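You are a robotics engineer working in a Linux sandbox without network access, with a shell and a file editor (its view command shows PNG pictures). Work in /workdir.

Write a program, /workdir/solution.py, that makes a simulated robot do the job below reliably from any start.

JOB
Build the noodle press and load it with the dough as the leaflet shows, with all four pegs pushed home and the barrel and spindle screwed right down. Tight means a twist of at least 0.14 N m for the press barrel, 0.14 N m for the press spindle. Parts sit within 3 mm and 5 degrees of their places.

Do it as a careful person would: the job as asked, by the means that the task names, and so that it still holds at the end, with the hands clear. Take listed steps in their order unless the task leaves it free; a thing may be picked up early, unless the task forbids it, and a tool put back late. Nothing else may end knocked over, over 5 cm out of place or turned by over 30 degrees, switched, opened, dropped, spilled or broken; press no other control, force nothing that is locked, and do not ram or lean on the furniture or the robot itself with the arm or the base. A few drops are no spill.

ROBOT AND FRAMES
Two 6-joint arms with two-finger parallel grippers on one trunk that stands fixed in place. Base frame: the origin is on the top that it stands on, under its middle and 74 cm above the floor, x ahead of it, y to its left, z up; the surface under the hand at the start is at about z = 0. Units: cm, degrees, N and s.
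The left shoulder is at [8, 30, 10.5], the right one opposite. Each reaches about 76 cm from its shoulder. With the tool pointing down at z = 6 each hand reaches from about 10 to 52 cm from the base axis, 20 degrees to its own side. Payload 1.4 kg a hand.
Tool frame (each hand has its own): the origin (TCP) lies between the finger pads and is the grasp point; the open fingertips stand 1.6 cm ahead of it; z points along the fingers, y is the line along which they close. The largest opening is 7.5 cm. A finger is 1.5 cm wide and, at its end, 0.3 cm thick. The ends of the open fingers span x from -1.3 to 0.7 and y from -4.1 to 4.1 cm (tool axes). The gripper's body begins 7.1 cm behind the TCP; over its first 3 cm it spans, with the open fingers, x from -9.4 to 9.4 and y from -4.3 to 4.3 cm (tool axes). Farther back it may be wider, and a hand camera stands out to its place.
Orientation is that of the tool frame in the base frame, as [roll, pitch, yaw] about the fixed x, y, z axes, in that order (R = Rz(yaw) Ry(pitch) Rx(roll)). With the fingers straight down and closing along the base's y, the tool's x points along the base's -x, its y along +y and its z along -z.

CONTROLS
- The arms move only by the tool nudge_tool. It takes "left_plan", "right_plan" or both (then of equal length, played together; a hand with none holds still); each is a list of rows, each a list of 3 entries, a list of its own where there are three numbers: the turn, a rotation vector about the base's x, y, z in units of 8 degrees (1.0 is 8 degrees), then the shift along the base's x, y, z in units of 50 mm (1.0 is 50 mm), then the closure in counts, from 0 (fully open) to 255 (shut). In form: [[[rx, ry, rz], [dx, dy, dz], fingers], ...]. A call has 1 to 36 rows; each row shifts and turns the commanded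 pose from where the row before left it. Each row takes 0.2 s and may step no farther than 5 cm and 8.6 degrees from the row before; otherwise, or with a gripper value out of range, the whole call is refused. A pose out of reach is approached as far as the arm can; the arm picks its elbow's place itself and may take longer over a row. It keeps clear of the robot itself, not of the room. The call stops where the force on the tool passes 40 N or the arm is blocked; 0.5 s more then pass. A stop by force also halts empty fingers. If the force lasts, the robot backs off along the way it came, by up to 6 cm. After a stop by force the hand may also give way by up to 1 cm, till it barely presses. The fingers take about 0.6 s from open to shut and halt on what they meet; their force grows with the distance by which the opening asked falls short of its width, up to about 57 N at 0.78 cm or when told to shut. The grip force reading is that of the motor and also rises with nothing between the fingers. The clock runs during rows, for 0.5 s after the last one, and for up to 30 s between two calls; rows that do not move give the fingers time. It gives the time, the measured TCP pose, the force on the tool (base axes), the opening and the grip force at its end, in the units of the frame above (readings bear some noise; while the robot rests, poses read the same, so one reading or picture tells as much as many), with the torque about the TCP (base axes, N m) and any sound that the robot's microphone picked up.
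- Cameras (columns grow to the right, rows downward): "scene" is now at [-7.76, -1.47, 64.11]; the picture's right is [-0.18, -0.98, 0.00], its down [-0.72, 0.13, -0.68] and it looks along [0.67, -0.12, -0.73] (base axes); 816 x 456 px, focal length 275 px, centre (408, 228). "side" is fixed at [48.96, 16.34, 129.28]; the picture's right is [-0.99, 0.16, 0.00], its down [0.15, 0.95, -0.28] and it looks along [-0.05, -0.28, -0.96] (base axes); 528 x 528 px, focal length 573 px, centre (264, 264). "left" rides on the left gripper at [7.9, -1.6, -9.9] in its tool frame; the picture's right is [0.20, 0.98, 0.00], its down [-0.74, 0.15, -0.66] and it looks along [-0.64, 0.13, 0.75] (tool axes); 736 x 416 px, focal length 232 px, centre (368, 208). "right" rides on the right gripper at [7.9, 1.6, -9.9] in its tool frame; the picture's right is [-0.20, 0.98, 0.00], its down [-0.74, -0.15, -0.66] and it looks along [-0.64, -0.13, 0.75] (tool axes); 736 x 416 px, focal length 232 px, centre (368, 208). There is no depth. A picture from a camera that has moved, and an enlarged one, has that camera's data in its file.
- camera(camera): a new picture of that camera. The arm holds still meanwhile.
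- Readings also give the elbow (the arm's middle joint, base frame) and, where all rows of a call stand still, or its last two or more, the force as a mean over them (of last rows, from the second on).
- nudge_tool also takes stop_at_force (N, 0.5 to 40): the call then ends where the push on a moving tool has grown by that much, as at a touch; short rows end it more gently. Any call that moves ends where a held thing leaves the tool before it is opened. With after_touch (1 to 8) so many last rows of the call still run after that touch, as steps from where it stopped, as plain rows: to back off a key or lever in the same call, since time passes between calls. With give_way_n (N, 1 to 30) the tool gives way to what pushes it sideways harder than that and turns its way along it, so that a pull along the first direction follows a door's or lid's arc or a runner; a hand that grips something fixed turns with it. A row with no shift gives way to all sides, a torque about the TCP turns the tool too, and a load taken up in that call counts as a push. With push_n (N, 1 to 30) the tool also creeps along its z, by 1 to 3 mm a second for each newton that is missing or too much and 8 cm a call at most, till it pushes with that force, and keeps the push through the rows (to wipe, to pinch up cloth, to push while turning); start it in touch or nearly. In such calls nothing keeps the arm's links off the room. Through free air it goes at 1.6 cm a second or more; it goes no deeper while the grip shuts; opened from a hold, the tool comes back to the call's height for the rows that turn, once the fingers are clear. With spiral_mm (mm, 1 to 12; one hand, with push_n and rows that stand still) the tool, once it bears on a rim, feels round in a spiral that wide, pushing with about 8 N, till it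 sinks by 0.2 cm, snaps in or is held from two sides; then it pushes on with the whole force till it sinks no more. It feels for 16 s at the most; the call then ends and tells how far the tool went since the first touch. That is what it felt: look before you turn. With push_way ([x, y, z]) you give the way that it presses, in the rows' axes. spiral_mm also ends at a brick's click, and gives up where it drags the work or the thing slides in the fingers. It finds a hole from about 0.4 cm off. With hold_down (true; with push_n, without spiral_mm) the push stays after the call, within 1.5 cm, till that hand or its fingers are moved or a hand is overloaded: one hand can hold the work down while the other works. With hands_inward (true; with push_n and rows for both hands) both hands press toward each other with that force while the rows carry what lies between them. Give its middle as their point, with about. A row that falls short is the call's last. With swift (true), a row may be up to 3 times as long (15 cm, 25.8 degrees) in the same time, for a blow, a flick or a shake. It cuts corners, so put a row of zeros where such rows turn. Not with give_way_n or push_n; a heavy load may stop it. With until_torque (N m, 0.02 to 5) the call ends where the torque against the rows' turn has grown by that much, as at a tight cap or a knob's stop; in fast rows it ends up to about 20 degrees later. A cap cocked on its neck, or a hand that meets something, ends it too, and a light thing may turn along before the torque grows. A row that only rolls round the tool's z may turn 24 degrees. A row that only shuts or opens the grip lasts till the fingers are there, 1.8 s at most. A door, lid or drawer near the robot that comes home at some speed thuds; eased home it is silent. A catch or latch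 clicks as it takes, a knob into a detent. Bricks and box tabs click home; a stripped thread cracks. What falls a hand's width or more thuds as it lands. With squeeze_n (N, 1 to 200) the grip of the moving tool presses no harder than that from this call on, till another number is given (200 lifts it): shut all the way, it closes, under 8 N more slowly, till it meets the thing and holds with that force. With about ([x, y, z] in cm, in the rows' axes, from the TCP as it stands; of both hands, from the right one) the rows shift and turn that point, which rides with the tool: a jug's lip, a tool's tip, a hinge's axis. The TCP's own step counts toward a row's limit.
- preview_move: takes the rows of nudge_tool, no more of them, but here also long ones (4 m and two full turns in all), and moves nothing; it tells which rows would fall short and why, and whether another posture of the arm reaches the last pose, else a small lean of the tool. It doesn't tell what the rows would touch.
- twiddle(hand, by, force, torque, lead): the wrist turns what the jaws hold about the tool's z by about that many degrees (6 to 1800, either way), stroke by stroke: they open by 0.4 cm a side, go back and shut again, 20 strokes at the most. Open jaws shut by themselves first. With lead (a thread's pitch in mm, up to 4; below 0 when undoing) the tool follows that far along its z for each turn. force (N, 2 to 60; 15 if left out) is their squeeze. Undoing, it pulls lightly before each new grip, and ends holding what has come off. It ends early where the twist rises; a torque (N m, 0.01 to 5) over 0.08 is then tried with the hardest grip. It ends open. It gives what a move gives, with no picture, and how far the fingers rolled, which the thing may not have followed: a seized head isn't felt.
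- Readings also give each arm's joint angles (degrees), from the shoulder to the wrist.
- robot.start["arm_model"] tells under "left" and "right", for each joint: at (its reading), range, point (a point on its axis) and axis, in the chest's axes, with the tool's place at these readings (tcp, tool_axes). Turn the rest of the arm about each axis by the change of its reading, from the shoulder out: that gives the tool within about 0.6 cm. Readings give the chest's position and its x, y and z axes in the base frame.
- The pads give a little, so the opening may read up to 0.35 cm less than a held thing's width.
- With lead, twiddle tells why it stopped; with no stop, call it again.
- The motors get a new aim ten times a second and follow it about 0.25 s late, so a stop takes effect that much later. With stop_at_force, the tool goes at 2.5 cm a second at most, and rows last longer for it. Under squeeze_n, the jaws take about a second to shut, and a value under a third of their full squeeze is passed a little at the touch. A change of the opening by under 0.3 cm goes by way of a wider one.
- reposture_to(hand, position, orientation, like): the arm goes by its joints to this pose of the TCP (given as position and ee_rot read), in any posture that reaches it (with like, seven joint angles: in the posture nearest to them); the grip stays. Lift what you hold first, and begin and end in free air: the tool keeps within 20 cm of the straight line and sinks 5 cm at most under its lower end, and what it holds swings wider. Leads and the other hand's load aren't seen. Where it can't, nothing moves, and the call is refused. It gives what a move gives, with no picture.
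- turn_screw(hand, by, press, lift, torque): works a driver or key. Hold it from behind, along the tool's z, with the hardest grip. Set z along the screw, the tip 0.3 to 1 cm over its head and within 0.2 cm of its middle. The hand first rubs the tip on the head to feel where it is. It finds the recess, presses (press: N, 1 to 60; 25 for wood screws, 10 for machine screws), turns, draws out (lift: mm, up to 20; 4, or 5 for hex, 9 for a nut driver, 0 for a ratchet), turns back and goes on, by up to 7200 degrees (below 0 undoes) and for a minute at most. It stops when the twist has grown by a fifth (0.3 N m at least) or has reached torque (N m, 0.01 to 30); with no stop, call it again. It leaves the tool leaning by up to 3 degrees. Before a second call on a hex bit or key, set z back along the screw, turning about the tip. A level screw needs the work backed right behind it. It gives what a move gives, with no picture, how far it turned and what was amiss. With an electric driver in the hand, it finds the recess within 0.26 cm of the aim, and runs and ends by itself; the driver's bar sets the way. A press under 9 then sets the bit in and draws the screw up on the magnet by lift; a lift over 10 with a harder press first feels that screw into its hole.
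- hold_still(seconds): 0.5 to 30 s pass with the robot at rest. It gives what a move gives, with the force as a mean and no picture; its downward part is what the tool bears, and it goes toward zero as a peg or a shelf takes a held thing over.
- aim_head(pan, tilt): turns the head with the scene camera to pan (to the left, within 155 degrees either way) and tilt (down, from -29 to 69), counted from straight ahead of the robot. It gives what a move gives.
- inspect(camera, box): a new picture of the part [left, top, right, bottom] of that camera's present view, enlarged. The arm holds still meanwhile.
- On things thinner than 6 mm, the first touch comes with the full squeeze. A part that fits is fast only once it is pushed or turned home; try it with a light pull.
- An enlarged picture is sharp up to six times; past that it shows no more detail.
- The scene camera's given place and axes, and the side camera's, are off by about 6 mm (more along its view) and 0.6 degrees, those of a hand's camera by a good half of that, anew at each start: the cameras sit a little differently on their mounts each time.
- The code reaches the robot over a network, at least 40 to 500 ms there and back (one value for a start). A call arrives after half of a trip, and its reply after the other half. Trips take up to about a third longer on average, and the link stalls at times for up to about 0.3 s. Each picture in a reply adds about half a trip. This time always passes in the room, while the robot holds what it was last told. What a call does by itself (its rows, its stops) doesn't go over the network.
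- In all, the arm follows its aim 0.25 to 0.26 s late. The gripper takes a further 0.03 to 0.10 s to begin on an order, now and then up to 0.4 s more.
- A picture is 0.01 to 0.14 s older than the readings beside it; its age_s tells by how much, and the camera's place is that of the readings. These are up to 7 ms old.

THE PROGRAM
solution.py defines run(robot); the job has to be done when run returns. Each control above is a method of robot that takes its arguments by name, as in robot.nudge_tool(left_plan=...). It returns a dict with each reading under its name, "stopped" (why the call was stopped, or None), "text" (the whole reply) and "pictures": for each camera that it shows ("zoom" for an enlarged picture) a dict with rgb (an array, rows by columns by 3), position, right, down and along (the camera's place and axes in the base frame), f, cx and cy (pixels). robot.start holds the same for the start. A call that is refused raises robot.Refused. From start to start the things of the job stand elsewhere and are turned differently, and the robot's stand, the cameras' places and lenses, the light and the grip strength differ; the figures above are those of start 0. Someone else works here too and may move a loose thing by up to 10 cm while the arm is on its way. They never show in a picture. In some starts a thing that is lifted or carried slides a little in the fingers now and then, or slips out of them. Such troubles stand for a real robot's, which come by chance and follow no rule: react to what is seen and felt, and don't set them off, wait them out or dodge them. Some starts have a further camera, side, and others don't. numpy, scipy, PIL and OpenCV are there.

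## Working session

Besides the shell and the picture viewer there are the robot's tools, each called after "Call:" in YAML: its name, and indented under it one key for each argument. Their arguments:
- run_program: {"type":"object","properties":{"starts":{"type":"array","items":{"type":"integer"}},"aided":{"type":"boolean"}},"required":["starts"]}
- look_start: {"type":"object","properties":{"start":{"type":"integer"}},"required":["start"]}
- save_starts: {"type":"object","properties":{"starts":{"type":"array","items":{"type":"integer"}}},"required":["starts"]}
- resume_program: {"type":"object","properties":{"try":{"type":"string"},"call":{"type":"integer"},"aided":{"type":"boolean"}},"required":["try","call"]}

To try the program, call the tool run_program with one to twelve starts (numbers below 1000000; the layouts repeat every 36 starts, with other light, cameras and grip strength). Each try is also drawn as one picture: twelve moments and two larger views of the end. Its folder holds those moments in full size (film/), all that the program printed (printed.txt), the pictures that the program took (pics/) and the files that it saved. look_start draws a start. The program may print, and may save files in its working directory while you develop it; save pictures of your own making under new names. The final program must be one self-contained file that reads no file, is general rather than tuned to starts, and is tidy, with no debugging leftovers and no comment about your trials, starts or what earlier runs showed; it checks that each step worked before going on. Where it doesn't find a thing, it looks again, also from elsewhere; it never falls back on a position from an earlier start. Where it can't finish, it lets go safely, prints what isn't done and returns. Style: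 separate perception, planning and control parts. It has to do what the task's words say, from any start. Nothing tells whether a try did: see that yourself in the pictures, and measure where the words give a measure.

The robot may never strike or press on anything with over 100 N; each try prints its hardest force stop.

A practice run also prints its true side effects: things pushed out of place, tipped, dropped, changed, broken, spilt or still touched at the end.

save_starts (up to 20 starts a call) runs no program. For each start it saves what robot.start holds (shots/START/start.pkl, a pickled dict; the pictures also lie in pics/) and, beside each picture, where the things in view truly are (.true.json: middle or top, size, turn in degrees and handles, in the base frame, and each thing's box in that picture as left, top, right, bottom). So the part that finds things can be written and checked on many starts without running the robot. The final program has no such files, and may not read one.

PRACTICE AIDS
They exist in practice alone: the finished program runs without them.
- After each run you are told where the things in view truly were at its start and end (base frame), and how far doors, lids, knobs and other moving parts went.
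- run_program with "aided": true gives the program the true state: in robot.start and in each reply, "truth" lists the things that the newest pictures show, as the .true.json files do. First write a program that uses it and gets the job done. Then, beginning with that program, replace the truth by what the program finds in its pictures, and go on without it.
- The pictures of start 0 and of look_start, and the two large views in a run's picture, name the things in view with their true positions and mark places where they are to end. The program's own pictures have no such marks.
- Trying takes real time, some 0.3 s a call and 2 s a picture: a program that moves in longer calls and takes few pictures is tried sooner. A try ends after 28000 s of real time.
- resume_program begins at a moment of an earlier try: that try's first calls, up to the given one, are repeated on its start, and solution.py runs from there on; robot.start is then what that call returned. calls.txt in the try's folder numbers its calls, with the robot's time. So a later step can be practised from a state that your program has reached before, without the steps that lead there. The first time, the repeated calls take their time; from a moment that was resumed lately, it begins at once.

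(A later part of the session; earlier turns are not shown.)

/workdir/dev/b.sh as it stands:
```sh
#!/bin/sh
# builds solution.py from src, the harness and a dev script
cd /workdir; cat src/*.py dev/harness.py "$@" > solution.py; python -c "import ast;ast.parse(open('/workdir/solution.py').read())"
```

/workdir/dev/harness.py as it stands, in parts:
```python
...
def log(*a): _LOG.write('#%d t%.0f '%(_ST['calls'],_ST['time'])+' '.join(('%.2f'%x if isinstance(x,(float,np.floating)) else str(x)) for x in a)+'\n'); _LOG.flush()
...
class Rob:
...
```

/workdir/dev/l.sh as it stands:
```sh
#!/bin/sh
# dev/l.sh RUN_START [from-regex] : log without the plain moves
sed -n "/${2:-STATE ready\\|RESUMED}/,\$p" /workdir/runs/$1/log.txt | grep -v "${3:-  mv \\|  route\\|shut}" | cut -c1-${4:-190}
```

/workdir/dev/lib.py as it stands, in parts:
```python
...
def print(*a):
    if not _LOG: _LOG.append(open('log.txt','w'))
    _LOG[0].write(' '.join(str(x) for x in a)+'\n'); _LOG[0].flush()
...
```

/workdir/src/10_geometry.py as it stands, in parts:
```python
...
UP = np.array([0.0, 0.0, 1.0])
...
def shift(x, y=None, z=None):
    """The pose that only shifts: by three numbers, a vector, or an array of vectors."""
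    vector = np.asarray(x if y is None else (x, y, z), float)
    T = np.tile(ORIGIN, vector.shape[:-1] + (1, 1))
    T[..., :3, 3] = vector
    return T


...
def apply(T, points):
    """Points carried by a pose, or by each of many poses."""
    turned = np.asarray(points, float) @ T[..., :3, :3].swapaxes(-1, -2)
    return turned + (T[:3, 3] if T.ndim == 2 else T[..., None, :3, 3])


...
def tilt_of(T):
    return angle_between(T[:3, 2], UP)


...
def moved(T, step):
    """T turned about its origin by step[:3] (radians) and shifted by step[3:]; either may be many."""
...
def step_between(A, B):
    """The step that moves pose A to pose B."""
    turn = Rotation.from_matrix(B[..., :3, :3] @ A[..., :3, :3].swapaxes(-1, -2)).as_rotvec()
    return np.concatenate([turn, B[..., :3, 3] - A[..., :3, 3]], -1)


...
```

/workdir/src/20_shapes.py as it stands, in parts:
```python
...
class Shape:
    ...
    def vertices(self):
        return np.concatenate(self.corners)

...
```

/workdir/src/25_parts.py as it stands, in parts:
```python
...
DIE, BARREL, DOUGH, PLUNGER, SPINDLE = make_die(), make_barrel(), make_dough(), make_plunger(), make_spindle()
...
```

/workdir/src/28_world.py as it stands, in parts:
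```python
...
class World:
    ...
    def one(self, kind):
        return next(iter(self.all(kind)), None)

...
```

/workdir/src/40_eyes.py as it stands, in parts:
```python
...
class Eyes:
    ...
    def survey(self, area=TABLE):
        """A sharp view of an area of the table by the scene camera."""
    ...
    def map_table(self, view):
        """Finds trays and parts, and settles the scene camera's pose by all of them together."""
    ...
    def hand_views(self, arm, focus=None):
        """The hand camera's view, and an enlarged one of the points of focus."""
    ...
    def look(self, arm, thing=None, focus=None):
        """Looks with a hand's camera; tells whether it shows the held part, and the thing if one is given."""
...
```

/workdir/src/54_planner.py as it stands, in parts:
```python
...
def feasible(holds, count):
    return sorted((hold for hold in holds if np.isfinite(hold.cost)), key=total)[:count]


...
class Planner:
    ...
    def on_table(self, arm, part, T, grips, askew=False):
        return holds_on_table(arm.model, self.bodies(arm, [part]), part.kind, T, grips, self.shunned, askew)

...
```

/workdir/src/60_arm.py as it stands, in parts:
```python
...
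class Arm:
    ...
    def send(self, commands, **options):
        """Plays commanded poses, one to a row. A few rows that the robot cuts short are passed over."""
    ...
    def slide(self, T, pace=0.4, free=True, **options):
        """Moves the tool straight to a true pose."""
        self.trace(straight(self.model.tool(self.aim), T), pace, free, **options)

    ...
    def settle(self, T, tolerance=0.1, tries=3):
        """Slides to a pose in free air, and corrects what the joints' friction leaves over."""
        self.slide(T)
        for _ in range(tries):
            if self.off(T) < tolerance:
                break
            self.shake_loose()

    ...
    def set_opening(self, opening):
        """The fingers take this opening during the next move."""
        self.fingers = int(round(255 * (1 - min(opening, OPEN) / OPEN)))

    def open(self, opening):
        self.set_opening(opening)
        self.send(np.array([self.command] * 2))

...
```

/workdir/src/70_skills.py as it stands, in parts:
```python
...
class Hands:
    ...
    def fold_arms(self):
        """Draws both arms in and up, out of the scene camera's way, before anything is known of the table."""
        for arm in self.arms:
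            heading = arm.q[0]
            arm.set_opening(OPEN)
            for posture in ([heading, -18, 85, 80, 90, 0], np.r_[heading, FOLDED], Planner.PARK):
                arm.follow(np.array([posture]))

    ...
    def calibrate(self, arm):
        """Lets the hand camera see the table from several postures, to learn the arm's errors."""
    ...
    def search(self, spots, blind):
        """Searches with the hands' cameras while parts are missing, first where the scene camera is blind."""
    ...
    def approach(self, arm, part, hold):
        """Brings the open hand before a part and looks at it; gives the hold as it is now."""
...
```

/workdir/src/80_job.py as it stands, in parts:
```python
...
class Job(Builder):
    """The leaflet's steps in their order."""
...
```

```bash
cd /workdir; cat > dev/e_dough.py <<'E'
def dough_truth():
    return [(t['centre'],t['size'],t['tilt'],{k:v for k,v in t.items() if k not in('name','centre','size','tilt','yaw','box','foot_top_z')}) for t in _ST.get('truth',[]) if 'dough' in t['name']]
def run(robot):
    job=Job(Rob(robot)); start=int(_os.getcwd().split('_start')[-1].split('_')[0])
    try:
        job.fold_arms(); job.robot.aim_head(pan=0, tilt=55); job.eyes.map_table(job.eyes.survey())
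        part=job.world.one(DOUGH); job.planner.site=shift(34,0,0)
        side={8:0,44:0,80:0,1:1,37:1,73:0}[start]
        arm=job.arms[side]
        if not feasible(job.planner.on_table(arm,part,part.T,DOUGH.grips),1): arm=job.arms[1-side]
        job.calibrate(arm)
        plans={8:[(5.4,3.3,4),(5.4,3.3,4)],44:[(3.9,0,1),(3.9,0,1.5),(3.9,0,2),(3.9,0,3)],80:[(3.9,3.15,1),(3.9,3.15,2),(3.9,3.15,3),(3.9,3.0,3)],
               1:[(5.4,0,1),(5.4,0,1.5),(5.4,0,2),(5.4,0,3)],37:[(3.9,0,1),(3.9,0,2),(3.9,0,3),(3.9,0,5)],73:[(3.75,3.3,1),(3.75,3.2,1),(3.75,3.1,1),(3.75,3.0,1)]}[start]
        for pre,to,sq in plans:
            hold=feasible(job.planner.on_table(arm,part,part.T,DOUGH.grips),1)[0]
            hold=job.approach(arm,part,hold); log('TRUTH',dough_truth())
            way_in=step_between(hold.tool,hold.back)
            arm.settle(moved(hold.tool,way_in*0.4),0.15,2); arm.settle(hold.tool,0.12,2)
            arm.open(pre); log('CONFIG',arm.side,pre,to,sq,'tilt',180-tilt_of(hold.tool),'open',arm.opening)
            arm.set_opening(to); seq=[]
            for k in range(5):
                try: arm.send(np.array([arm.command]),squeeze_n=sq)
                except Mishap as e: seq.append('STOP')
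                seq.append((arm.opening,_ST['last'][arm.side+'_finger_force']))
            log('SEQ',seq)
            try: arm.slide(shift(1.5*UP)@hold.tool,0.3)
            except Mishap as e: pass
            job.robot.hold_still(seconds=20); L=_ST['last']; log('AFTER',L[arm.side+'_opening'],L[arm.side+'_finger_force'])
            v=job.eyes.hand_views(arm,apply(shift(1.5*UP)@part.T,DOUGH.shape.vertices())); cv2.imwrite('h%04d.jpg'%_ST['calls'],v[1].rgb[...,::-1]); log('TRUTH lifted',dough_truth())
            try: arm.slide(hold.tool,0.2,False)
            except Mishap: pass
            arm.open(5.4); arm.slide(hold.back); job.eyes.look(arm,part,apply(part.T,part.shape.vertices())); log('TRUTH down',dough_truth())
    except Exception: log(_tb.format_exc()); print(_tb.format_exc()[-100:])
E
dev/b.sh dev/e_dough.py
```

```text
(no output)
```

Call:
run_program:
  starts: [8,44,80,1,37,73]
  aided: true

```text
start 8: the program ran to its end; ended at 133 s after 68 calls; force stops 0; side effects: none; picture: runs/037_start8/film.png
truly, at the start (base frame, cm): press base middle [45.4, 24.8, 1.6], turned -140.0 degrees; press post middle [48.7, 56.5, 13.3], turned -97.0 degrees; press post middle [47.6, 47.5, 13.3], turned -97.0 degrees; steel bowl middle [23.3, 11.7, 2.2], turned 127.0 degrees; press bed middle [38.8, 53.2, 1.8], turned -97.0 degrees; noodle die middle [39.2, -4.5, 1.3], turned 57.0 degrees; rice dough middle [30.7, -21.0, 1.9], turned -90.0 degrees; press plunger middle [36.7, 6.4, 2.4], turned -148.0 degrees; press beam middle [27.6, 54.4, 1.5], turned 82.0 degrees; press peg middle [24.3, -18.1, 1.4], turned -17.0 degrees; press peg middle [31.3, -32.5, 0.9], turned -39.0 degrees; press peg middle [18.7, -12.8, 1.4], turned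 -90.0 degrees; press peg middle [23.6, -32.3, 0.9], turned -113.0 degrees; press barrel middle [30.7, -12.5, 3.6], turned -90.0 degrees; press spindle middle [39.9, -21.6, 4.4], turned -40.0 degrees; fittings tray middle [32.2, -12.5, 1.6], turned -90.0 degrees
truly, at the end (base frame, cm): press base middle [45.4, 24.8, 1.6], turned -140.0 degrees; press post middle [48.7, 56.5, 13.3], turned -97.0 degrees; press post middle [47.6, 47.5, 13.3], turned -97.0 degrees; steel bowl middle [23.3, 11.7, 2.2], turned 127.0 degrees; press bed middle [38.8, 53.2, 1.8], turned -97.0 degrees; noodle die middle [39.2, -4.5, 1.3], turned 57.0 degrees; rice dough middle [30.7, -21.0, 1.9], turned -90.0 degrees; press plunger middle [36.7, 6.4, 2.4], turned -148.0 degrees; press beam middle [27.6, 54.4, 1.5], turned 82.0 degrees; press peg middle [24.3, -18.1, 1.4], turned -17.0 degrees; press peg middle [31.3, -32.5, 0.9], turned -39.0 degrees; press peg middle [18.7, -12.8, 1.4], turned -90.0 degrees; press peg middle [23.6, -32.3, 0.9], turned -113.0 degrees; press barrel middle [30.7, -12.5, 3.6], turned -90.0 degrees; press spindle middle [39.9, -21.6, 4.4], turned -40.0 degrees; fittings tray middle [32.2, -12.5, 1.6], turned -90.0 degrees

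start 44: the program ran to its end; ended at 219 s after 111 calls; force stops 0; side effects: none; picture: runs/037_start44/film.png
truly, at the start (base frame, cm): press base middle [45.4, 24.8, 1.6], turned -140.0 degrees; press post middle [48.7, 56.5, 13.3], turned -97.0 degrees; press post middle [47.6, 47.5, 13.3], turned -97.0 degrees; steel bowl middle [23.3, 11.7, 2.2], turned 127.0 degrees; press bed middle [38.8, 53.2, 1.8], turned -97.0 degrees; noodle die middle [39.2, -4.5, 1.3], turned 57.0 degrees; rice dough middle [30.7, -21.0, 1.9], turned -90.0 degrees; press plunger middle [36.7, 6.4, 2.4], turned -148.0 degrees; press beam middle [27.6, 54.4, 1.5], turned 82.0 degrees; press peg middle [24.3, -18.1, 1.4], turned -17.0 degrees; press peg middle [31.3, -32.5, 0.9], turned -39.0 degrees; press peg middle [18.7, -12.8, 1.4], turned -90.0 degrees; press peg middle [23.6, -32.3, 0.9], turned -113.0 degrees; press barrel middle [30.7, -12.5, 3.6], turned -90.0 degrees; press spindle middle [39.9, -21.6, 4.4], turned -40.0 degrees; fittings tray middle [32.2, -12.5, 1.6], turned -90.0 degrees
truly, at the end (base frame, cm): press base middle [45.4, 24.8, 1.6], turned -140.0 degrees; press post middle [48.7, 56.5, 13.3], turned -97.0 degrees; press post middle [47.6, 47.5, 13.3], turned -97.0 degrees; steel bowl middle [23.3, 11.7, 2.2], turned 127.0 degrees; press bed middle [38.8, 53.2, 1.8], turned -97.0 degrees; noodle die middle [39.2, -4.5, 1.3], turned 57.0 degrees; rice dough middle [31.0, -21.4, 1.9], turned -89.0 degrees; press plunger middle [36.7, 6.4, 2.4], turned -148.0 degrees; press beam middle [27.6, 54.4, 1.5], turned 82.0 degrees; press peg middle [24.3, -18.1, 1.4], turned -17.0 degrees; press peg middle [31.3, -32.5, 0.9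], turned -39.0 degrees; press peg middle [18.7, -12.8, 1.4], turned -90.0 degrees; press peg middle [23.6, -32.3, 0.9], turned -113.0 degrees; press barrel middle [30.7, -12.5, 3.6], turned -90.0 degrees; press spindle middle [39.9, -21.6, 4.4], turned -40.0 degrees; fittings tray middle [32.2, -12.5, 1.6], turned -90.0 degrees

start 80: the program ran to its end; ended at 245 s after 120 calls; force stops 0; side effects: none; picture: runs/037_start80/film.png
truly, at the start (base frame, cm): press base middle [45.4, 24.8, 1.6], turned -140.0 degrees; press post middle [48.7, 56.5, 13.3], turned -97.0 degrees; press post middle [47.6, 47.5, 13.3], turned -97.0 degrees; steel bowl middle [23.3, 11.7, 2.2], turned 127.0 degrees; press bed middle [38.8, 53.2, 1.8], turned -97.0 degrees; noodle die middle [39.2, -4.5, 1.3], turned 57.0 degrees; rice dough middle [30.7, -21.0, 1.9], turned -90.0 degrees; press plunger middle [36.7, 6.4, 2.4], turned -148.0 degrees; press beam middle [27.6, 54.4, 1.5], turned 82.0 degrees; press peg middle [24.3, -18.1, 1.4], turned -17.0 degrees; press peg middle [31.3, -32.5, 0.9], turned -39.0 degrees; press peg middle [18.7, -12.8, 1.4], turned -90.0 degrees; press peg middle [23.6, -32.3, 0.9], turned -113.0 degrees; press barrel middle [30.7, -12.5, 3.6], turned -90.0 degrees; press spindle middle [39.9, -21.6, 4.4], turned -40.0 degrees; fittings tray middle [32.2, -12.5, 1.6], turned -90.0 degrees
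truly, at the end (base frame, cm): press base middle [45.4, 24.8, 1.6], turned -140.0 degrees; press post middle [48.7, 56.5, 13.3], turned -97.0 degrees; press post middle [47.6, 47.5, 13.3], turned -97.0 degrees; steel bowl middle [23.3, 11.7, 2.2], turned 127.0 degrees; press bed middle [38.8, 53.2, 1.8], turned -97.0 degrees; noodle die middle [39.2, -4.5, 1.3], turned 57.0 degrees; rice dough middle [30.6, -21.0, 1.9], turned -90.0 degrees; press plunger middle [36.7, 6.4, 2.4], turned -148.0 degrees; press beam middle [27.6, 54.4, 1.5], turned 82.0 degrees; press peg middle [24.3, -18.1, 1.4], turned -17.0 degrees; press peg middle [31.3, -32.5, 0.9], turned -39.0 degrees; press peg middle [18.7, -12.8, 1.4], turned -90.0 degrees; press peg middle [23.6, -32.3, 0.9], turned -113.0 degrees; press barrel middle [30.7, -12.5, 3.6], turned -90.0 degrees; press spindle middle [39.9, -21.6, 4.4], turned -40.0 degrees; fittings tray middle [32.2, -12.5, 1.6], turned -90.0 degrees

start 1: the program ran to its end; ended at 271 s after 113 calls; force stops 0; side effects: none; picture: runs/037_start1/film.png
truly, at the start (base frame, cm): press base middle [17.2, 13.3, 1.6], turned 174.0 degrees; press post middle [53.9, 57.1, 13.3], turned -88.0 degrees; press post middle [54.2, 48.1, 13.3], turned -88.0 degrees; steel bowl middle [52.0, 23.6, 2.2], turned 31.0 degrees; press bed middle [44.6, 52.3, 1.8], turned -88.0 degrees; noodle die middle [46.7, -37.9, 0.8], turned -79.0 degrees; rice dough middle [32.9, -24.2, 1.9], turned 102.0 degrees; press plunger middle [47.0, -11.1, 2.9], turned -157.0 degrees; press beam middle [31.9, 51.5, 1.5], turned -78.0 degrees; press peg middle [28.7, -17.8, 1.4], turned -90.0 degrees; press peg middle [28.7, -23.7, 1.4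], turned 90.0 degrees; press peg middle [12.3, -10.3, 0.9], turned -156.0 degrees; press peg middle [10.2, -16.3, 0.9], turned 82.0 degrees; press barrel middle [37.3, -16.2, 3.6], turned -178.0 degrees; press spindle middle [44.7, -25.9, 4.4], turned -94.0 degrees; fittings tray middle [37.2, -17.5, 1.6], turned -90.0 degrees
truly, at the end (base frame, cm): press base middle [17.2, 13.3, 1.6], turned 174.0 degrees; press post middle [53.9, 57.1, 13.3], turned -88.0 degrees; press post middle [54.2, 48.1, 13.3], turned -88.0 degrees; steel bowl middle [52.0, 23.6, 2.2], turned 31.0 degrees; press bed middle [44.6, 52.3, 1.8], turned -88.0 degrees; noodle die middle [46.7, -37.9, 0.8], turned -79.0 degrees; rice dough middle [32.8, -24.5, 1.9], turned 101.0 degrees; press plunger middle [47.0, -11.1, 2.9], turned -157.0 degrees; press beam middle [31.9, 51.5, 1.5], turned -78.0 degrees; press peg middle [28.7, -17.8, 1.4], turned -90.0 degrees; press peg middle [28.7, -23.7, 1.4], turned 90.0 degrees; press peg middle [12.3, -10.3, 0.9], turned -156.0 degrees; press peg middle [10.2, -16.3, 0.9], turned 82.0 degrees; press barrel middle [37.3, -16.2, 3.6], turned -178.0 degrees; press spindle middle [44.7, -25.9, 4.4], turned -94.0 degrees; fittings tray middle [37.2, -17.5, 1.6], turned -90.0 degrees

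start 37: the program ran to its end; ended at 208 s after 106 calls; force stops 0; side effects: none; picture: runs/037_start37/film.png
truly, at the start (base frame, cm): press base middle [17.2, 13.3, 1.6], turned 174.0 degrees; press post middle [53.9, 57.1, 13.3], turned -88.0 degrees; press post middle [54.2, 48.1, 13.3], turned -88.0 degrees; steel bowl middle [52.0, 23.6, 2.2], turned 31.0 degrees; press bed middle [44.6, 52.3, 1.8], turned -88.0 degrees; noodle die middle [46.7, -37.9, 0.8], turned -79.0 degrees; rice dough middle [32.9, -24.2, 1.9], turned 102.0 degrees; press plunger middle [47.0, -11.1, 2.9], turned -157.0 degrees; press beam middle [31.9, 51.5, 1.5], turned -78.0 degrees; press peg middle [28.7, -17.8, 1.4], turned -90.0 degrees; press peg middle [28.7, -23.7, 1.4], turned 90.0 degrees; press peg middle [12.3, -10.3, 0.9], turned -156.0 degrees; press peg middle [10.2, -16.3, 0.9], turned 82.0 degrees; press barrel middle [37.3, -16.2, 3.6], turned -178.0 degrees; press spindle middle [44.7, -25.9, 4.4], turned -94.0 degrees; fittings tray middle [37.2, -17.5, 1.6], turned -90.0 degrees
truly, at the end (base frame, cm): press base middle [17.2, 13.3, 1.6], turned 174.0 degrees; press post middle [53.9, 57.1, 13.3], turned -88.0 degrees; press post middle [54.2, 48.1, 13.3], turned -88.0 degrees; steel bowl middle [52.0, 23.6, 2.2], turned 31.0 degrees; press bed middle [44.6, 52.3, 1.8], turned -88.0 degrees; noodle die middle [46.7, -37.9, 0.8], turned -79.0 degrees; rice dough middle [32.9, -24.6, 1.9], turned 102.0 degrees; press plunger middle [47.0, -11.1, 2.9], turned -157.0 degrees; press beam middle [31.9, 51.5, 1.5], turned -78.0 degrees; press peg middle [28.7, -17.8, 1.4], turned -90.0 degrees; press peg middle [28.7, -23.7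, 1.4], turned 90.0 degrees; press peg middle [12.3, -10.3, 0.9], turned -156.0 degrees; press peg middle [10.2, -16.3, 0.9], turned 82.0 degrees; press barrel middle [37.3, -16.2, 3.6], turned -178.0 degrees; press spindle middle [44.7, -25.9, 4.4], turned -94.0 degrees; fittings tray middle [37.2, -17.5, 1.6], turned -90.0 degrees

start 73: the program ran to its end; ended at 293 s after 120 calls; force stops 0; side effects: none; picture: runs/037_start73/film.png
truly, at the start (base frame, cm): press base middle [17.2, 13.3, 1.6], turned 174.0 degrees; press post middle [53.9, 57.1, 13.3], turned -88.0 degrees; press post middle [54.2, 48.1, 13.3], turned -88.0 degrees; steel bowl middle [52.0, 23.6, 2.2], turned 31.0 degrees; press bed middle [44.6, 52.3, 1.8], turned -88.0 degrees; noodle die middle [46.7, -37.9, 0.8], turned -79.0 degrees; rice dough middle [32.9, -24.2, 1.9], turned 102.0 degrees; press plunger middle [47.0, -11.1, 2.9], turned -157.0 degrees; press beam middle [31.9, 51.5, 1.5], turned -78.0 degrees; press peg middle [28.7, -17.8, 1.4], turned -90.0 degrees; press peg middle [28.7, -23.7, 1.4], turned 90.0 degrees; press peg middle [12.3, -10.3, 0.9], turned -156.0 degrees; press peg middle [10.2, -16.3, 0.9], turned 82.0 degrees; press barrel middle [37.3, -16.2, 3.6], turned -178.0 degrees; press spindle middle [44.7, -25.9, 4.4], turned -94.0 degrees; fittings tray middle [37.2, -17.5, 1.6], turned -90.0 degrees
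truly, at the end (base frame, cm): press base middle [17.2, 13.3, 1.6], turned 174.0 degrees; press post middle [53.9, 57.1, 13.3], turned -88.0 degrees; press post middle [54.2, 48.1, 13.3], turned -88.0 degrees; steel bowl middle [52.0, 23.6, 2.2], turned 31.0 degrees; press bed middle [44.6, 52.3, 1.8], turned -88.0 degrees; noodle die middle [46.7, -37.9, 0.8], turned -79.0 degrees; rice dough middle [33.4, -24.2, 1.9], turned 102.0 degrees; press plunger middle [47.0, -11.1, 2.9], turned -157.0 degrees; press beam middle [31.9, 51.5, 1.5], turned -78.0 degrees; press peg middle [28.7, -17.8, 1.4], turned -90.0 degrees; press peg middle [28.7, -23.7, 1.4], turned 90.0 degrees; press peg middle [12.3, -10.3, 0.9], turned -156.0 degrees; press peg middle [10.2, -16.3, 0.9], turned 82.0 degrees; press barrel middle [37.3, -16.2, 3.6], turned -178.0 degrees; press spindle middle [44.7, -25.9, 4.4], turned -94.0 degrees; fittings tray middle [37.2, -17.5, 1.6], turned -90.0 degrees
```

```bash
cd /workdir; for s in 8 44 80 1 37 73; do echo == $s; grep "CONFIG\|SEQ\|AFTER\|TRUTH lifted\|TRUTH down\|LOOK.*dough" runs/037_start$s/log.txt | cut -d' ' -f3- | sed 's/ *LOOK.*sure=\([0-9.]*\).*/q\1/; s/TRUTH lifted \[(\[[^,]*,[^,]*,/z/; s/TRUTH down \[(\[[^]]*\],/D/; s/, 0, {})\]//; s/[()]//g; s/tilt //' | tr '\n' ' ' | sed 's/CONFIG/\n/g'; echo; done
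```

```text
== 8
q0.82 
 left 5.40 3.30 4 31.65 open 5.40 SEQ ['STOP', 3.23, 1.5, 3.23, 1.6, 3.23, 1.0, 3.23, 1.1, 3.23, 1.5] AFTER 3.23 1.50 z 3.3], [3.6, 3.6, 2.8] q0.82 D [3.6, 3.6, 2.8] q0.81 
 left 5.40 3.30 4 31.31 open 5.42 SEQ [3.2, 2.8, 3.3, 0.8, 3.3, 0.7, 3.3, 1.0, 3.3, 0.8] AFTER 3.30 1.10 z 3.2], [3.6, 3.6, 2.8] q0.82 D [3.6, 3.6, 2.8] 
== 44
q0.81 
 left 3.90 0 1 31.64 open 3.89 SEQ [3.31, 1.1, 3.31, 0.9, 3.31, 0.8, 3.31, 0.9, 3.31, 1.1] AFTER 3.31 0.70 z 3.6], [3.6, 3.6, 2.8] q0.81 D [3.6, 3.6, 2.8] q0.84 
 left 3.90 0 1.50 31.30 open 3.86 SEQ [2.83, 5.5, 2.83, 4.9, 2.83, 5.3, 2.83, 5.7, 2.83, 5.3] AFTER 2.83 5.60 z 2.7], [3.6, 3.6, 2.8], 1, {}] q0.83 D [3.6, 3.6, 2.8] q0.83 
 left 3.90 0 2 31.08 open 3.94 SEQ [3.05, 4.8, 3.0, 2.8, 3.0, 3.5, 3.0, 3.0, 3.0, 3.0] AFTER 3.00 3.70 z 3.1], [3.6, 3.6, 2.8] q0.84 D [3.6, 3.6, 2.8] q0.82 
 left 3.90 0 3 31.04 open 3.89 SEQ [3.07, 7.5, 2.98, 3.1, 2.98, 3.5, 2.98, 3.3, 2.98, 4.1] AFTER 2.98 3.50 z 3.2], [3.6, 3.6, 2.8], 1, {}] q0.81 D [3.6, 3.6, 2.8] 
== 80
q0.81 
 left 3.90 3.15 1 31.56 open 3.90 SEQ [3.22, 0.8, 3.22, 1.0, 3.22, 2.0, 3.22, 1.4, 3.22, 1.7] AFTER 3.22 0.90 z 3.1], [3.6, 3.6, 2.8] q0.82 D [3.6, 3.6, 2.8] q0.83 
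 left 3.90 3.15 2 31.07 open 3.82 SEQ [3.12, 5.2, 'STOP', 3.28, 5.6, 3.2, 1.5, 3.2, 1.7, 3.2, 1.5] AFTER 3.20 1.60 z 3.8], [3.6, 3.6, 2.8] q0.82 D [3.6, 3.6, 2.8] q0.83 
 left 3.90 3.15 3 30.76 open 3.92 SEQ [3.02, 9.7, 'STOP', 3.14, 7.0, 3.14, 2.7, 3.14, 1.5, 3.14, 1.9] AFTER 3.14 2.40 z 3.6], [3.6, 3.6, 2.8] q0.83 D [3.6, 3.6, 2.8] q0.82 
 left 3.90 3.00 3 30.55 open 3.84 SEQ [3.08, 2.3, 3.08, 2.1, 3.08, 2.6, 3.08, 2.5, 3.08, 2.7] AFTER 3.08 2.20 z 3.1], [3.6, 3.6, 2.8] q0.82 D [3.6, 3.6, 2.8] 
== 1
q0.80 
 right 5.40 0 1 19.67 open 5.40 SEQ [3.22, 1.1, 3.22, 1.2, 3.22, 0.9, 3.22, 1.5, 3.22, 1.5] AFTER 3.22 1.00 z 3.4], [3.6, 3.6, 2.8] q0.79 D [3.6, 3.6, 2.8] q0.80 
 right 5.40 0 1.50 19.47 open 5.42 SEQ [3.24, 1.0, 3.24, 1.2, 3.24, 1.1, 3.24, 1.0, 3.24, 1.0] AFTER 3.24 0.70 z 3.6], [3.6, 3.6, 2.8] q0.80 D [3.6, 3.6, 2.8] q0.81 
 right 5.40 0 2 19.36 open 5.45 SEQ [2.88, 6.2, 2.86, 5.5, 2.86, 4.9, 2.86, 5.2, 2.86, 4.4] AFTER 2.86 4.40 z 3.4], [3.6, 3.6, 2.8] q0.81 D [3.6, 3.6, 2.8] q0.77 q0.80 
 right 5.40 0 3 19.92 open 5.45 SEQ [3.02, 8.1, 2.93, 3.9, 2.93, 4.1, 2.93, 3.8, 2.93, 3.6] AFTER 2.93 4.00 z 3.5], [3.6, 3.6, 2.8] q0.81 D [3.6, 3.6, 2.8] 
== 37
q0.82 q0.81 
 right 3.90 0 1 19.63 open 3.89 SEQ [3.21, 1.1, 3.21, 1.0, 3.21, 1.1, 3.21, 1.2, 3.21, 1.6] AFTER 3.21 1.20 z 3.4], [3.6, 3.6, 2.8] q0.81 D [3.6, 3.6, 2.8] q0.83 
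 right 3.90 0 2 19.51 open 3.92 SEQ [2.86, 5.8, 2.84, 5.2, 2.84, 5.3, 2.84, 5.4, 2.84, 5.3] AFTER 2.84 5.10 z 3.6], [3.6, 3.6, 2.8] q0.82 D [3.6, 3.6, 2.8] q0.82 
 right 3.90 0 3 19.44 open 3.94 SEQ [3.06, 10.6, 2.93, 3.9, 2.93, 3.9, 2.93, 3.7, 2.93, 4.2] AFTER 2.93 3.80 z 3.6], [3.6, 3.6, 2.8] q0.82 D [3.6, 3.6, 2.8] q0.82 
 right 3.90 0 5 19.42 open 3.92 SEQ [2.95, 4.4, 2.93, 4.5, 2.93, 4.1, 2.93, 4.0, 2.93, 3.9] AFTER 2.93 4.20 z 3.6], [3.6, 3.6, 2.8] q0.82 D [3.6, 3.6, 2.8] 
== 73
q0.73 
 left 3.75 3.30 1 44.82 open 3.70 SEQ [3.31, 0.6, 3.31, 0.8, 3.31, 1.0, 3.31, 1.0, 3.31, 0.9] AFTER 3.31 1.60 z 3.8], [3.6, 3.6, 2.8] q0.74 D [3.6, 3.6, 2.8] q0.76 
 left 3.75 3.20 1 44.72 open 3.52 SEQ [3.45, 0.2, 'STOP', 3.54, 0.1, 3.27, 1.3, 3.27, 1.3, 3.27, 1.2] AFTER 3.27 1.20 z 3.2], [3.6, 3.6, 2.8] q0.75 D [3.6, 3.6, 2.8] q0.75 
 left 3.75 3.10 1 44.72 open 4.07 SEQ [3.29, 1.0, 3.29, 1.3, 3.29, 1.0, 3.29, 0.5, 3.29, 0.9] AFTER 3.29 0.70 z 2.9], [3.6, 3.6, 2.8], 1, {}] q0.75 D [3.6, 3.6, 2.8] q0.75 
 left 3.75 3.00 1 44.66 open 3.77 SEQ [3.38, 0.3, 'STOP', 3.31, 0.1, 3.06, 3.2, 3.06, 2.7, 3.06, 2.8] AFTER 3.06 2.60 z 3.1], [3.6, 3.6, 2.8], 1, {}] q0.76 D [3.6, 3.6, 2.8] 
```

```bash
cd /workdir; f() { sed 's/miss//; s/mera=/c/; s/sure=/s/g; s/ cpu.*//; s/ tool \[[^]]*\]//'; }; for s in 10 1 8; do echo == $s; dev/l.sh 036_start$s "STATE base" "route\|  mv \|shut\|REVIEW\|FOUND" 220 | sed '/STATE s01/q' | f | cut -c1-160 | grep -v "LOOK.*True.*base.*held \[-\?0.0" | head -22; done
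```

```text
== 10
#82 t221 STATE base real 783
#82 t221  PLAN left post (47.46 56.95 0.51 y91.3 t0.1) cost 1.3 grip 0 tool tilt 60 head 1 put None
#84 t226   LOOK k0084 left True q c0.81 s0.79 post[-0.96 -0.03 -0.01 | -0.2 0.0 1.5] 
#86 t228   LOOK k0086 left True q c0.80 s0.77 post[-1.38 -0.15 0.01 | 0.1 0.0 1.3] 
#88 t230   LOOK k0088 left True q c0.81 s0.78 post[-1.03 -0.22 0.01 | -0.0 0.0 1.3] 
#104 t251  PLAN left post (47.47 56.95 0.51 y91.2 t0.1) cost 1.3 grip 0 tool tilt 60 head 1 put None
#106 t260   LOOK k0106 left True q c0.83 s0.78 post[-1.86 -0.13 -0.02 | -0.1 -0.0 2.4] 
#106 t260 MISHAP Mishap the post is not as it was approach < pick < make < take_for < fit_part < insist
#115 t266  PLAN left post (47.54 47.97 0.56 y-89.0 t0.1) cost 1.3 grip 0 tool tilt 60 head 1 put None
#117 t274   LOOK k0117 left True q c0.80 s0.82 post[-0.08 0.17 0.00 | 0.2 -0.0 2.4] 
#124 t289   LOOK k0124 left True q held=0.79 c0.80 s0.79 base[-0.09 -0.04 -0.00 | 0.1 0.0 0.1] held [0.25 -0.00 -0.15 | -0.1 3.0 0.0]
#134 t310  PUSHED first post True dist 0.13
#139 t317   CHECK k0139 first post q c0.81 s0.82 s0.88 [0.11 -0.07 0.07 | -1.2 -0.3 2.1] (-7.89 -0.07 0.77 y-177.9 t1.2)
#141 t323 STATE s00 real 936
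#141 t323  PLAN left post (47.44 56.91 0.52 y91.3 t0.2) cost 2.3 grip 0 tool tilt 60 head 1 put None
#143 t327   LOOK k0143 left True q c0.80 s0.83 post[0.33 0.19 -0.00 | -0.1 0.0 -0.0] 
#156 t347   LOOK k0156 left True q held=0.75 c0.82 s0.82 base[0.03 -0.00 0.02 | -0.0 -0.0 -0.1] held [0.25 -0.03 -0.36 | -0.7 0.4 -0.2]
#156 t347 MISHAP Mishap the second post cannot be fitted as it is held insert < fit_part < insist
#157 t351 MISHAP Stuck there is no place to set the post down spot_for < take_stock < insist
#158 t353 MISHAP Stuck there is no place to set the post down spot_for < take_stock < insist
#159 t354 MISHAP Stuck there is no place to set the post down spot_for < take_stock < insist
#159 t354 Traceback (most recent call last):
== 1
#94 t314 STATE base real 833
#94 t314  PLAN left post (52.90 56.74 0.50 y92.8 t0.2) cost 0.8 grip 2 tool tilt 65 head 3 put None
#96 t319   LOOK k0096 left True q c0.79 s0.78 post[-2.30 -0.34 0.00 | -0.1 0.0 3.6] 
#96 t319 MISHAP Mishap the post is not as it was approach < pick < make < take_for < fit_part < insist
#108 t327  PLAN left post (53.31 47.81 0.48 y92.7 t0.2) cost 1.2 grip 2 tool tilt 65 head 3 put None
#110 t341   LOOK k0110 left True q c0.76 s0.79 post[-0.05 -0.10 0.02 | 0.0 0.0 -0.3] 
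#125 t379  PUSHED first post True dist 0.27
#130 t387   CHECK k0130 first post q c0.76 s0.73 s0.87 [-0.00 -0.07 0.00 | 1.0 0.2 0.1] (-8.00 -0.07 0.70 y-179.9 t1.0)
#132 t394 STATE s00 real 952
#132 t394  PLAN left post (52.83 56.66 0.52 y92.8 t0.2) cost 0.6 grip 2 tool tilt 65 head 3 put None
#134 t399   LOOK k0134 left True q c0.77 s0.77 post[-2.42 -0.35 0.01 | -0.1 0.1 3.8] 
#134 t399 MISHAP Mishap the post is not as it was approach < pick < make < take_for < fit_part < insist
#146 t406  PLAN left post (52.79 56.64 0.54 y92.9 t0.2) cost 2.8 grip 6 tool tilt 75 head 3 put None
#148 t420   LOOK k0148 left True q c0.76 s0.81 post[0.34 -0.01 0.00 | 0.1 -0.1 -0.9] 
#158 t445   LOOK k0158 left False q held=0.80 HEAD [0.84, 0.0]  held [-0.03 -0.02 0.13 | 0.5 -0.2 -0.1]
#158 t445 MISHAP Mishap the second post and its place are not both in sight line_up < insert < fit_part < insist
#161 t454   LOOK k0161 left True q held=0.82 c0.00  held [-0.02 0.01 0.01 | 0.0 -0.4 0.1]
#177 t470  PLAN left post (55.00 14.00 0.00 y-100.0 t0.0) cost 2.2 grip 0 tool tilt 60 head -10 put None
#179 t485   LOOK k0179 left True q c0.69 s0.75 post[-0.16 -0.14 -0.07 | -0.2 0.1 1.0] 
#196 t524  WIGGLE second post 0.70 dist 0.87
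#199 t534  WIGGLE second post -0.59 dist 0.40
#200 t536  PUSHED second post False dist 0.42
== 8
#86 t215 STATE base real 778
#86 t215  PLAN left post (49.47 55.82 0.61 y-96.1 t0.3) cost 0.9 grip 2 tool tilt 65 head -6 put None
#88 t219   LOOK k0088 left True q c0.80 s0.76 post[-1.82 0.08 0.03 | -0.0 0.0 2.4] 
#88 t219 MISHAP Mishap the post is not as it was approach < pick < make < take_for < fit_part < insist
#100 t226  PLAN left post (48.50 47.02 0.51 y83.2 t0.3) cost 1.1 grip 2 tool tilt 65 head -7 put None
#102 t234   LOOK k0102 left True q c0.78 s0.82 post[-0.38 0.01 0.03 | 0.5 -0.1 2.6] 
#124 t273  PUSHED first post True dist 0.06
#129 t280   CHECK k0129 first post q c0.78 s0.77 s0.82 [-0.02 -0.09 0.02 | 0.7 0.3 0.2] (-8.02 -0.09 0.72 y-179.8 t0.8)
#131 t286 STATE s00 real 894
#131 t286  PLAN left post (49.40 55.75 0.65 y-96.1 t0.3) cost 2.9 grip 6 tool tilt 75 head -6 put None
#133 t290   LOOK k0133 left True q c0.79 s0.85 post[0.23 0.02 -0.01 | -0.0 -0.0 -1.0] 
#141 t307   LOOK k0141 left False q held=0.83 HEAD [0.79, 0.0]  held [-0.08 -0.06 0.01 | -0.2 -1.3 -0.2]
#141 t307 MISHAP Mishap the second post and its place are not both in sight line_up < insert < fit_part < insist
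#144 t315   LOOK k0144 left True q held=0.84 c0.00  held [0.03 0.03 0.05 | 0.5 1.0 0.1]
#160 t328  PLAN left post (58.50 28.00 0.00 y-120.0 t0.0) cost 3.3 grip 8 tool tilt 90 head -30 put None
#162 t338   LOOK k0162 left True q c0.80 s0.84 post[0.17 0.42 -0.00 | 0.2 -0.1 5.1] 
#164 t341   LOOK k0164 left True q c0.76 s0.85 post[-0.04 -0.15 0.01 | -0.1 0.0 -4.7] 
#166 t344   LOOK k0166 left True q c0.80 s0.85 post[0.07 0.30 -0.01 | 0.0 -0.1 4.8] 
#174 t360   LOOK k0174 left False q held=0.84 HEAD [0.77, 0.0]  held [-0.02 -0.09 0.14 | -0.8 0.0 -0.2]
#174 t360 MISHAP Mishap the second post and its place are not both in sight line_up < insert < fit_part < insist
#177 t368   LOOK k0177 left True q held=0.85 c0.00  held [0.01 -0.01 -0.04 | 0.0 0.2 -0.1]
#193 t382  PLAN left post (58.50 28.00 0.00 y-120.0 t0.0) cost 4.5 grip 2 tool tilt 65 head -30 put (41.00 -14.00 0.50 y80.0 t0.0)
```

```bash
cd /workdir; grep -h "LOOK" runs/036_start{0,1,2,8,10}/log.txt runs/02[2-9]*/log.txt | grep "held \[" | awk '{print}' > /tmp/h.txt; python - <<'E'
import re,glob,collections,numpy as np
res=collections.defaultdict(list)
for f in glob.glob('/workdir/runs/036_*/log.txt')+glob.glob('/workdir/runs/02[2-9]*/log.txt'):
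    cur=None
    for l in open(f):
        m=re.search(r'PLAN (\w+) (\w+) .* grip (\d+) tool tilt (\d+)',l)
        if m: cur=(m[2],int(m[3]),int(m[4]))
        m=re.search(r'LOOK.*True.* held \[([^\]]*)\]',l)
        if m and cur: res[cur].append([float(x) for x in m[1].replace('|','').split()]); cur=None
for k in sorted(res): 
    a=np.array(res[k]); print(k,len(a),'mean',a.mean(0).round(2),'ry',a[:,4])
E
python - <<'E'
import cv2,numpy as np
ims=[cv2.imread('/workdir/runs/036_start2/k%04d.jpg'%n)[:,736:] for n in (248,256)]
cv2.imwrite('/workdir/pics/a.jpg',np.concatenate(ims,1))
E
```

```text
('barrel', 2, 35) 7 mean [-0.   -0.02 -0.02  0.1   0.6  -0.06] ry [0.4 1.  0.3 0.5 0.6 0.7 0.7]
('beam', 0, 15) 3 mean [ 0.02 -0.02  0.01  0.3  -0.2   0.43] ry [-0.2 -0.2 -0.2]
('beam', 2, 20) 1 mean [ 0.   -0.02  0.    0.3   0.    0.  ] ry [-0.]
('beam', 3, 35) 1 mean [ 0.05  0.02 -0.13 -0.4  -0.1   0.4 ] ry [-0.1]
('beam', 5, 46) 1 mean [ 0.01 -0.03 -0.02  0.2   0.2   0.1 ] ry [0.2]
('beam', 11, 46) 1 mean [-0.09 -0.02  0.01  0.2   0.1   0.3 ] ry [0.1]
('beam', 12, 50) 3 mean [-0.01  0.01  0.   -0.13  0.1  -0.07] ry [0.2 0.  0.1]
('bed', 13, 41) 1 mean [-0.03 -0.05 -0.02  0.1  -0.1  -0.1 ] ry [-0.1]
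('bed', 28, 41) 2 mean [-0.1  -0.01  0.09  0.35  0.15  0.4 ] ry [0.1 0.2]
('bed', 34, 47) 1 mean [-0.06 -0.02 -0.01 -0.5   0.1  -0.3 ] ry [0.1]
('bed', 39, 47) 1 mean [-0.09  0.01  0.05 -0.2   0.3  -0.2 ] ry [0.3]
('bowl', 0, 7) 1 mean [-0.75  0.21  0.02  0.4   0.6   0.  ] ry [0.6]
('bowl', 2, 31) 1 mean [-0.55  0.22  0.26  0.    1.2   3.1 ] ry [1.2]
('bowl', 3, 42) 2 mean [-0.05  0.18 -0.01 -1.   -0.35  0.85] ry [-0.6 -0.1]
('bowl', 6, 31) 1 mean [-0.1  -0.17  0.12  0.9  -0.2  -0.5 ] ry [-0.2]
('die', 2, 30) 4 mean [-0.07 -0.01  0.01 -0.   -0.42  0.02] ry [-0.5 -0.1 -0.7 -0.4]
('dough', 2, 32) 3 mean [-0.22 -0.04  0.2   0.8  -5.27 -3.4 ] ry [  0.4 -15.9  -0.3]
('dough', 3, 45) 3 mean [-0.21 -0.    0.02 -0.07 -0.13  0.03] ry [-0.1 -0.  -0.3]
('peg', 0, 15) 1 mean [-0.04  0.02  0.1   0.   -0.1   0.  ] ry [-0.1]
('peg', 1, 0) 2 mean [-0.12 -0.    0.08  0.   -0.55 -0.1 ] ry [-0.8 -0.3]
('peg', 3, 35) 1 mean [-0.16  0.01  0.09  0.2  -0.5   0.1 ] ry [-0.5]
('peg', 5, 47) 12 mean [ 0.07 -0.   -0.04  0.12  2.13 -0.04] ry [ 1.6  3.9 -0.2  1.2  2.6 -0.3  0.2  4.4  1.5  3.6  3.5  3.6]
('peg', 7, 0) 2 mean [-0.07 -0.04  0.06  0.45 -1.65 -0.45] ry [-1.4 -1.9]
('peg', 11, 40) 1 mean [ 0.02  0.01 -0.05 -0.3   1.6  -0.3 ] ry [1.6]
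('peg', 12, 47) 1 mean [-0.05  0.    0.    0.2   1.3  -0.6 ] ry [1.3]
('peg', 14, 40) 1 mean [ 0.03 -0.02 -0.09  0.2   1.    0.1 ] ry [1.]
('peg', 15, 47) 2 mean [-0.05 -0.03 -0.03  0.    1.05  0.  ] ry [1.4 0.7]
('peg', 17, 28) 1 mean [ 0.05 -0.01 -0.04  0.6  -1.1   0.2 ] ry [-1.1]
('peg', 18, 20) 1 mean [ 0.59 -0.01  0.32  0.4   2.1  -1.3 ] ry [2.1]
('peg', 19, 10) 1 mean [ 0.13 -0.11  0.51  2.5   1.   -1.8 ] ry [1.]
('plunger', 1, 20) 2 mean [-0.07 -0.01  0.04  0.1   0.   -0.05] ry [-0.1  0.1]
('plunger', 2, 32) 2 mean [ 0.01 -0.   -0.03 -0.1   0.05  0.1 ] ry [ 0.2 -0.1]
('plunger', 3, 45) 2 mean [-0.06 -0.01  0.01  0.    0.4   0.  ] ry [0.4 0.4]
('plunger', 4, 55) 1 mean [-0.01  0.02  0.19 -0.1  -0.6   0.1 ] ry [-0.6]
('post', 0, 60) 8 mean [ 0.12 -0.01 -0.1  -0.    3.34 -0.51] ry [ 3.  -0.6  4.3  3.1  4.4  3.9  4.1  4.5]
('post', 2, 65) 5 mean [-0.01 -0.02  0.01  0.28  1.96 -0.04] ry [0.1 0.3 3.5 4.2 1.7]
('post', 6, 75) 2 mean [0.   0.02 0.03 0.25 0.3  0.1 ] ry [ 1.  -0.4]
('post', 8, 90) 1 mean [ 0.01 -0.01 -0.04  0.    0.2  -0.1 ] ry [0.2]
('spindle', 4, 54) 1 mean [-0.11  0.   -0.01 -0.9  -0.1  -0.2 ] ry [-0.1]
('spindle', 14, 54) 1 mean [-0.18  0.22  0.   -0.7   0.1   1.2 ] ry [0.1]
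```

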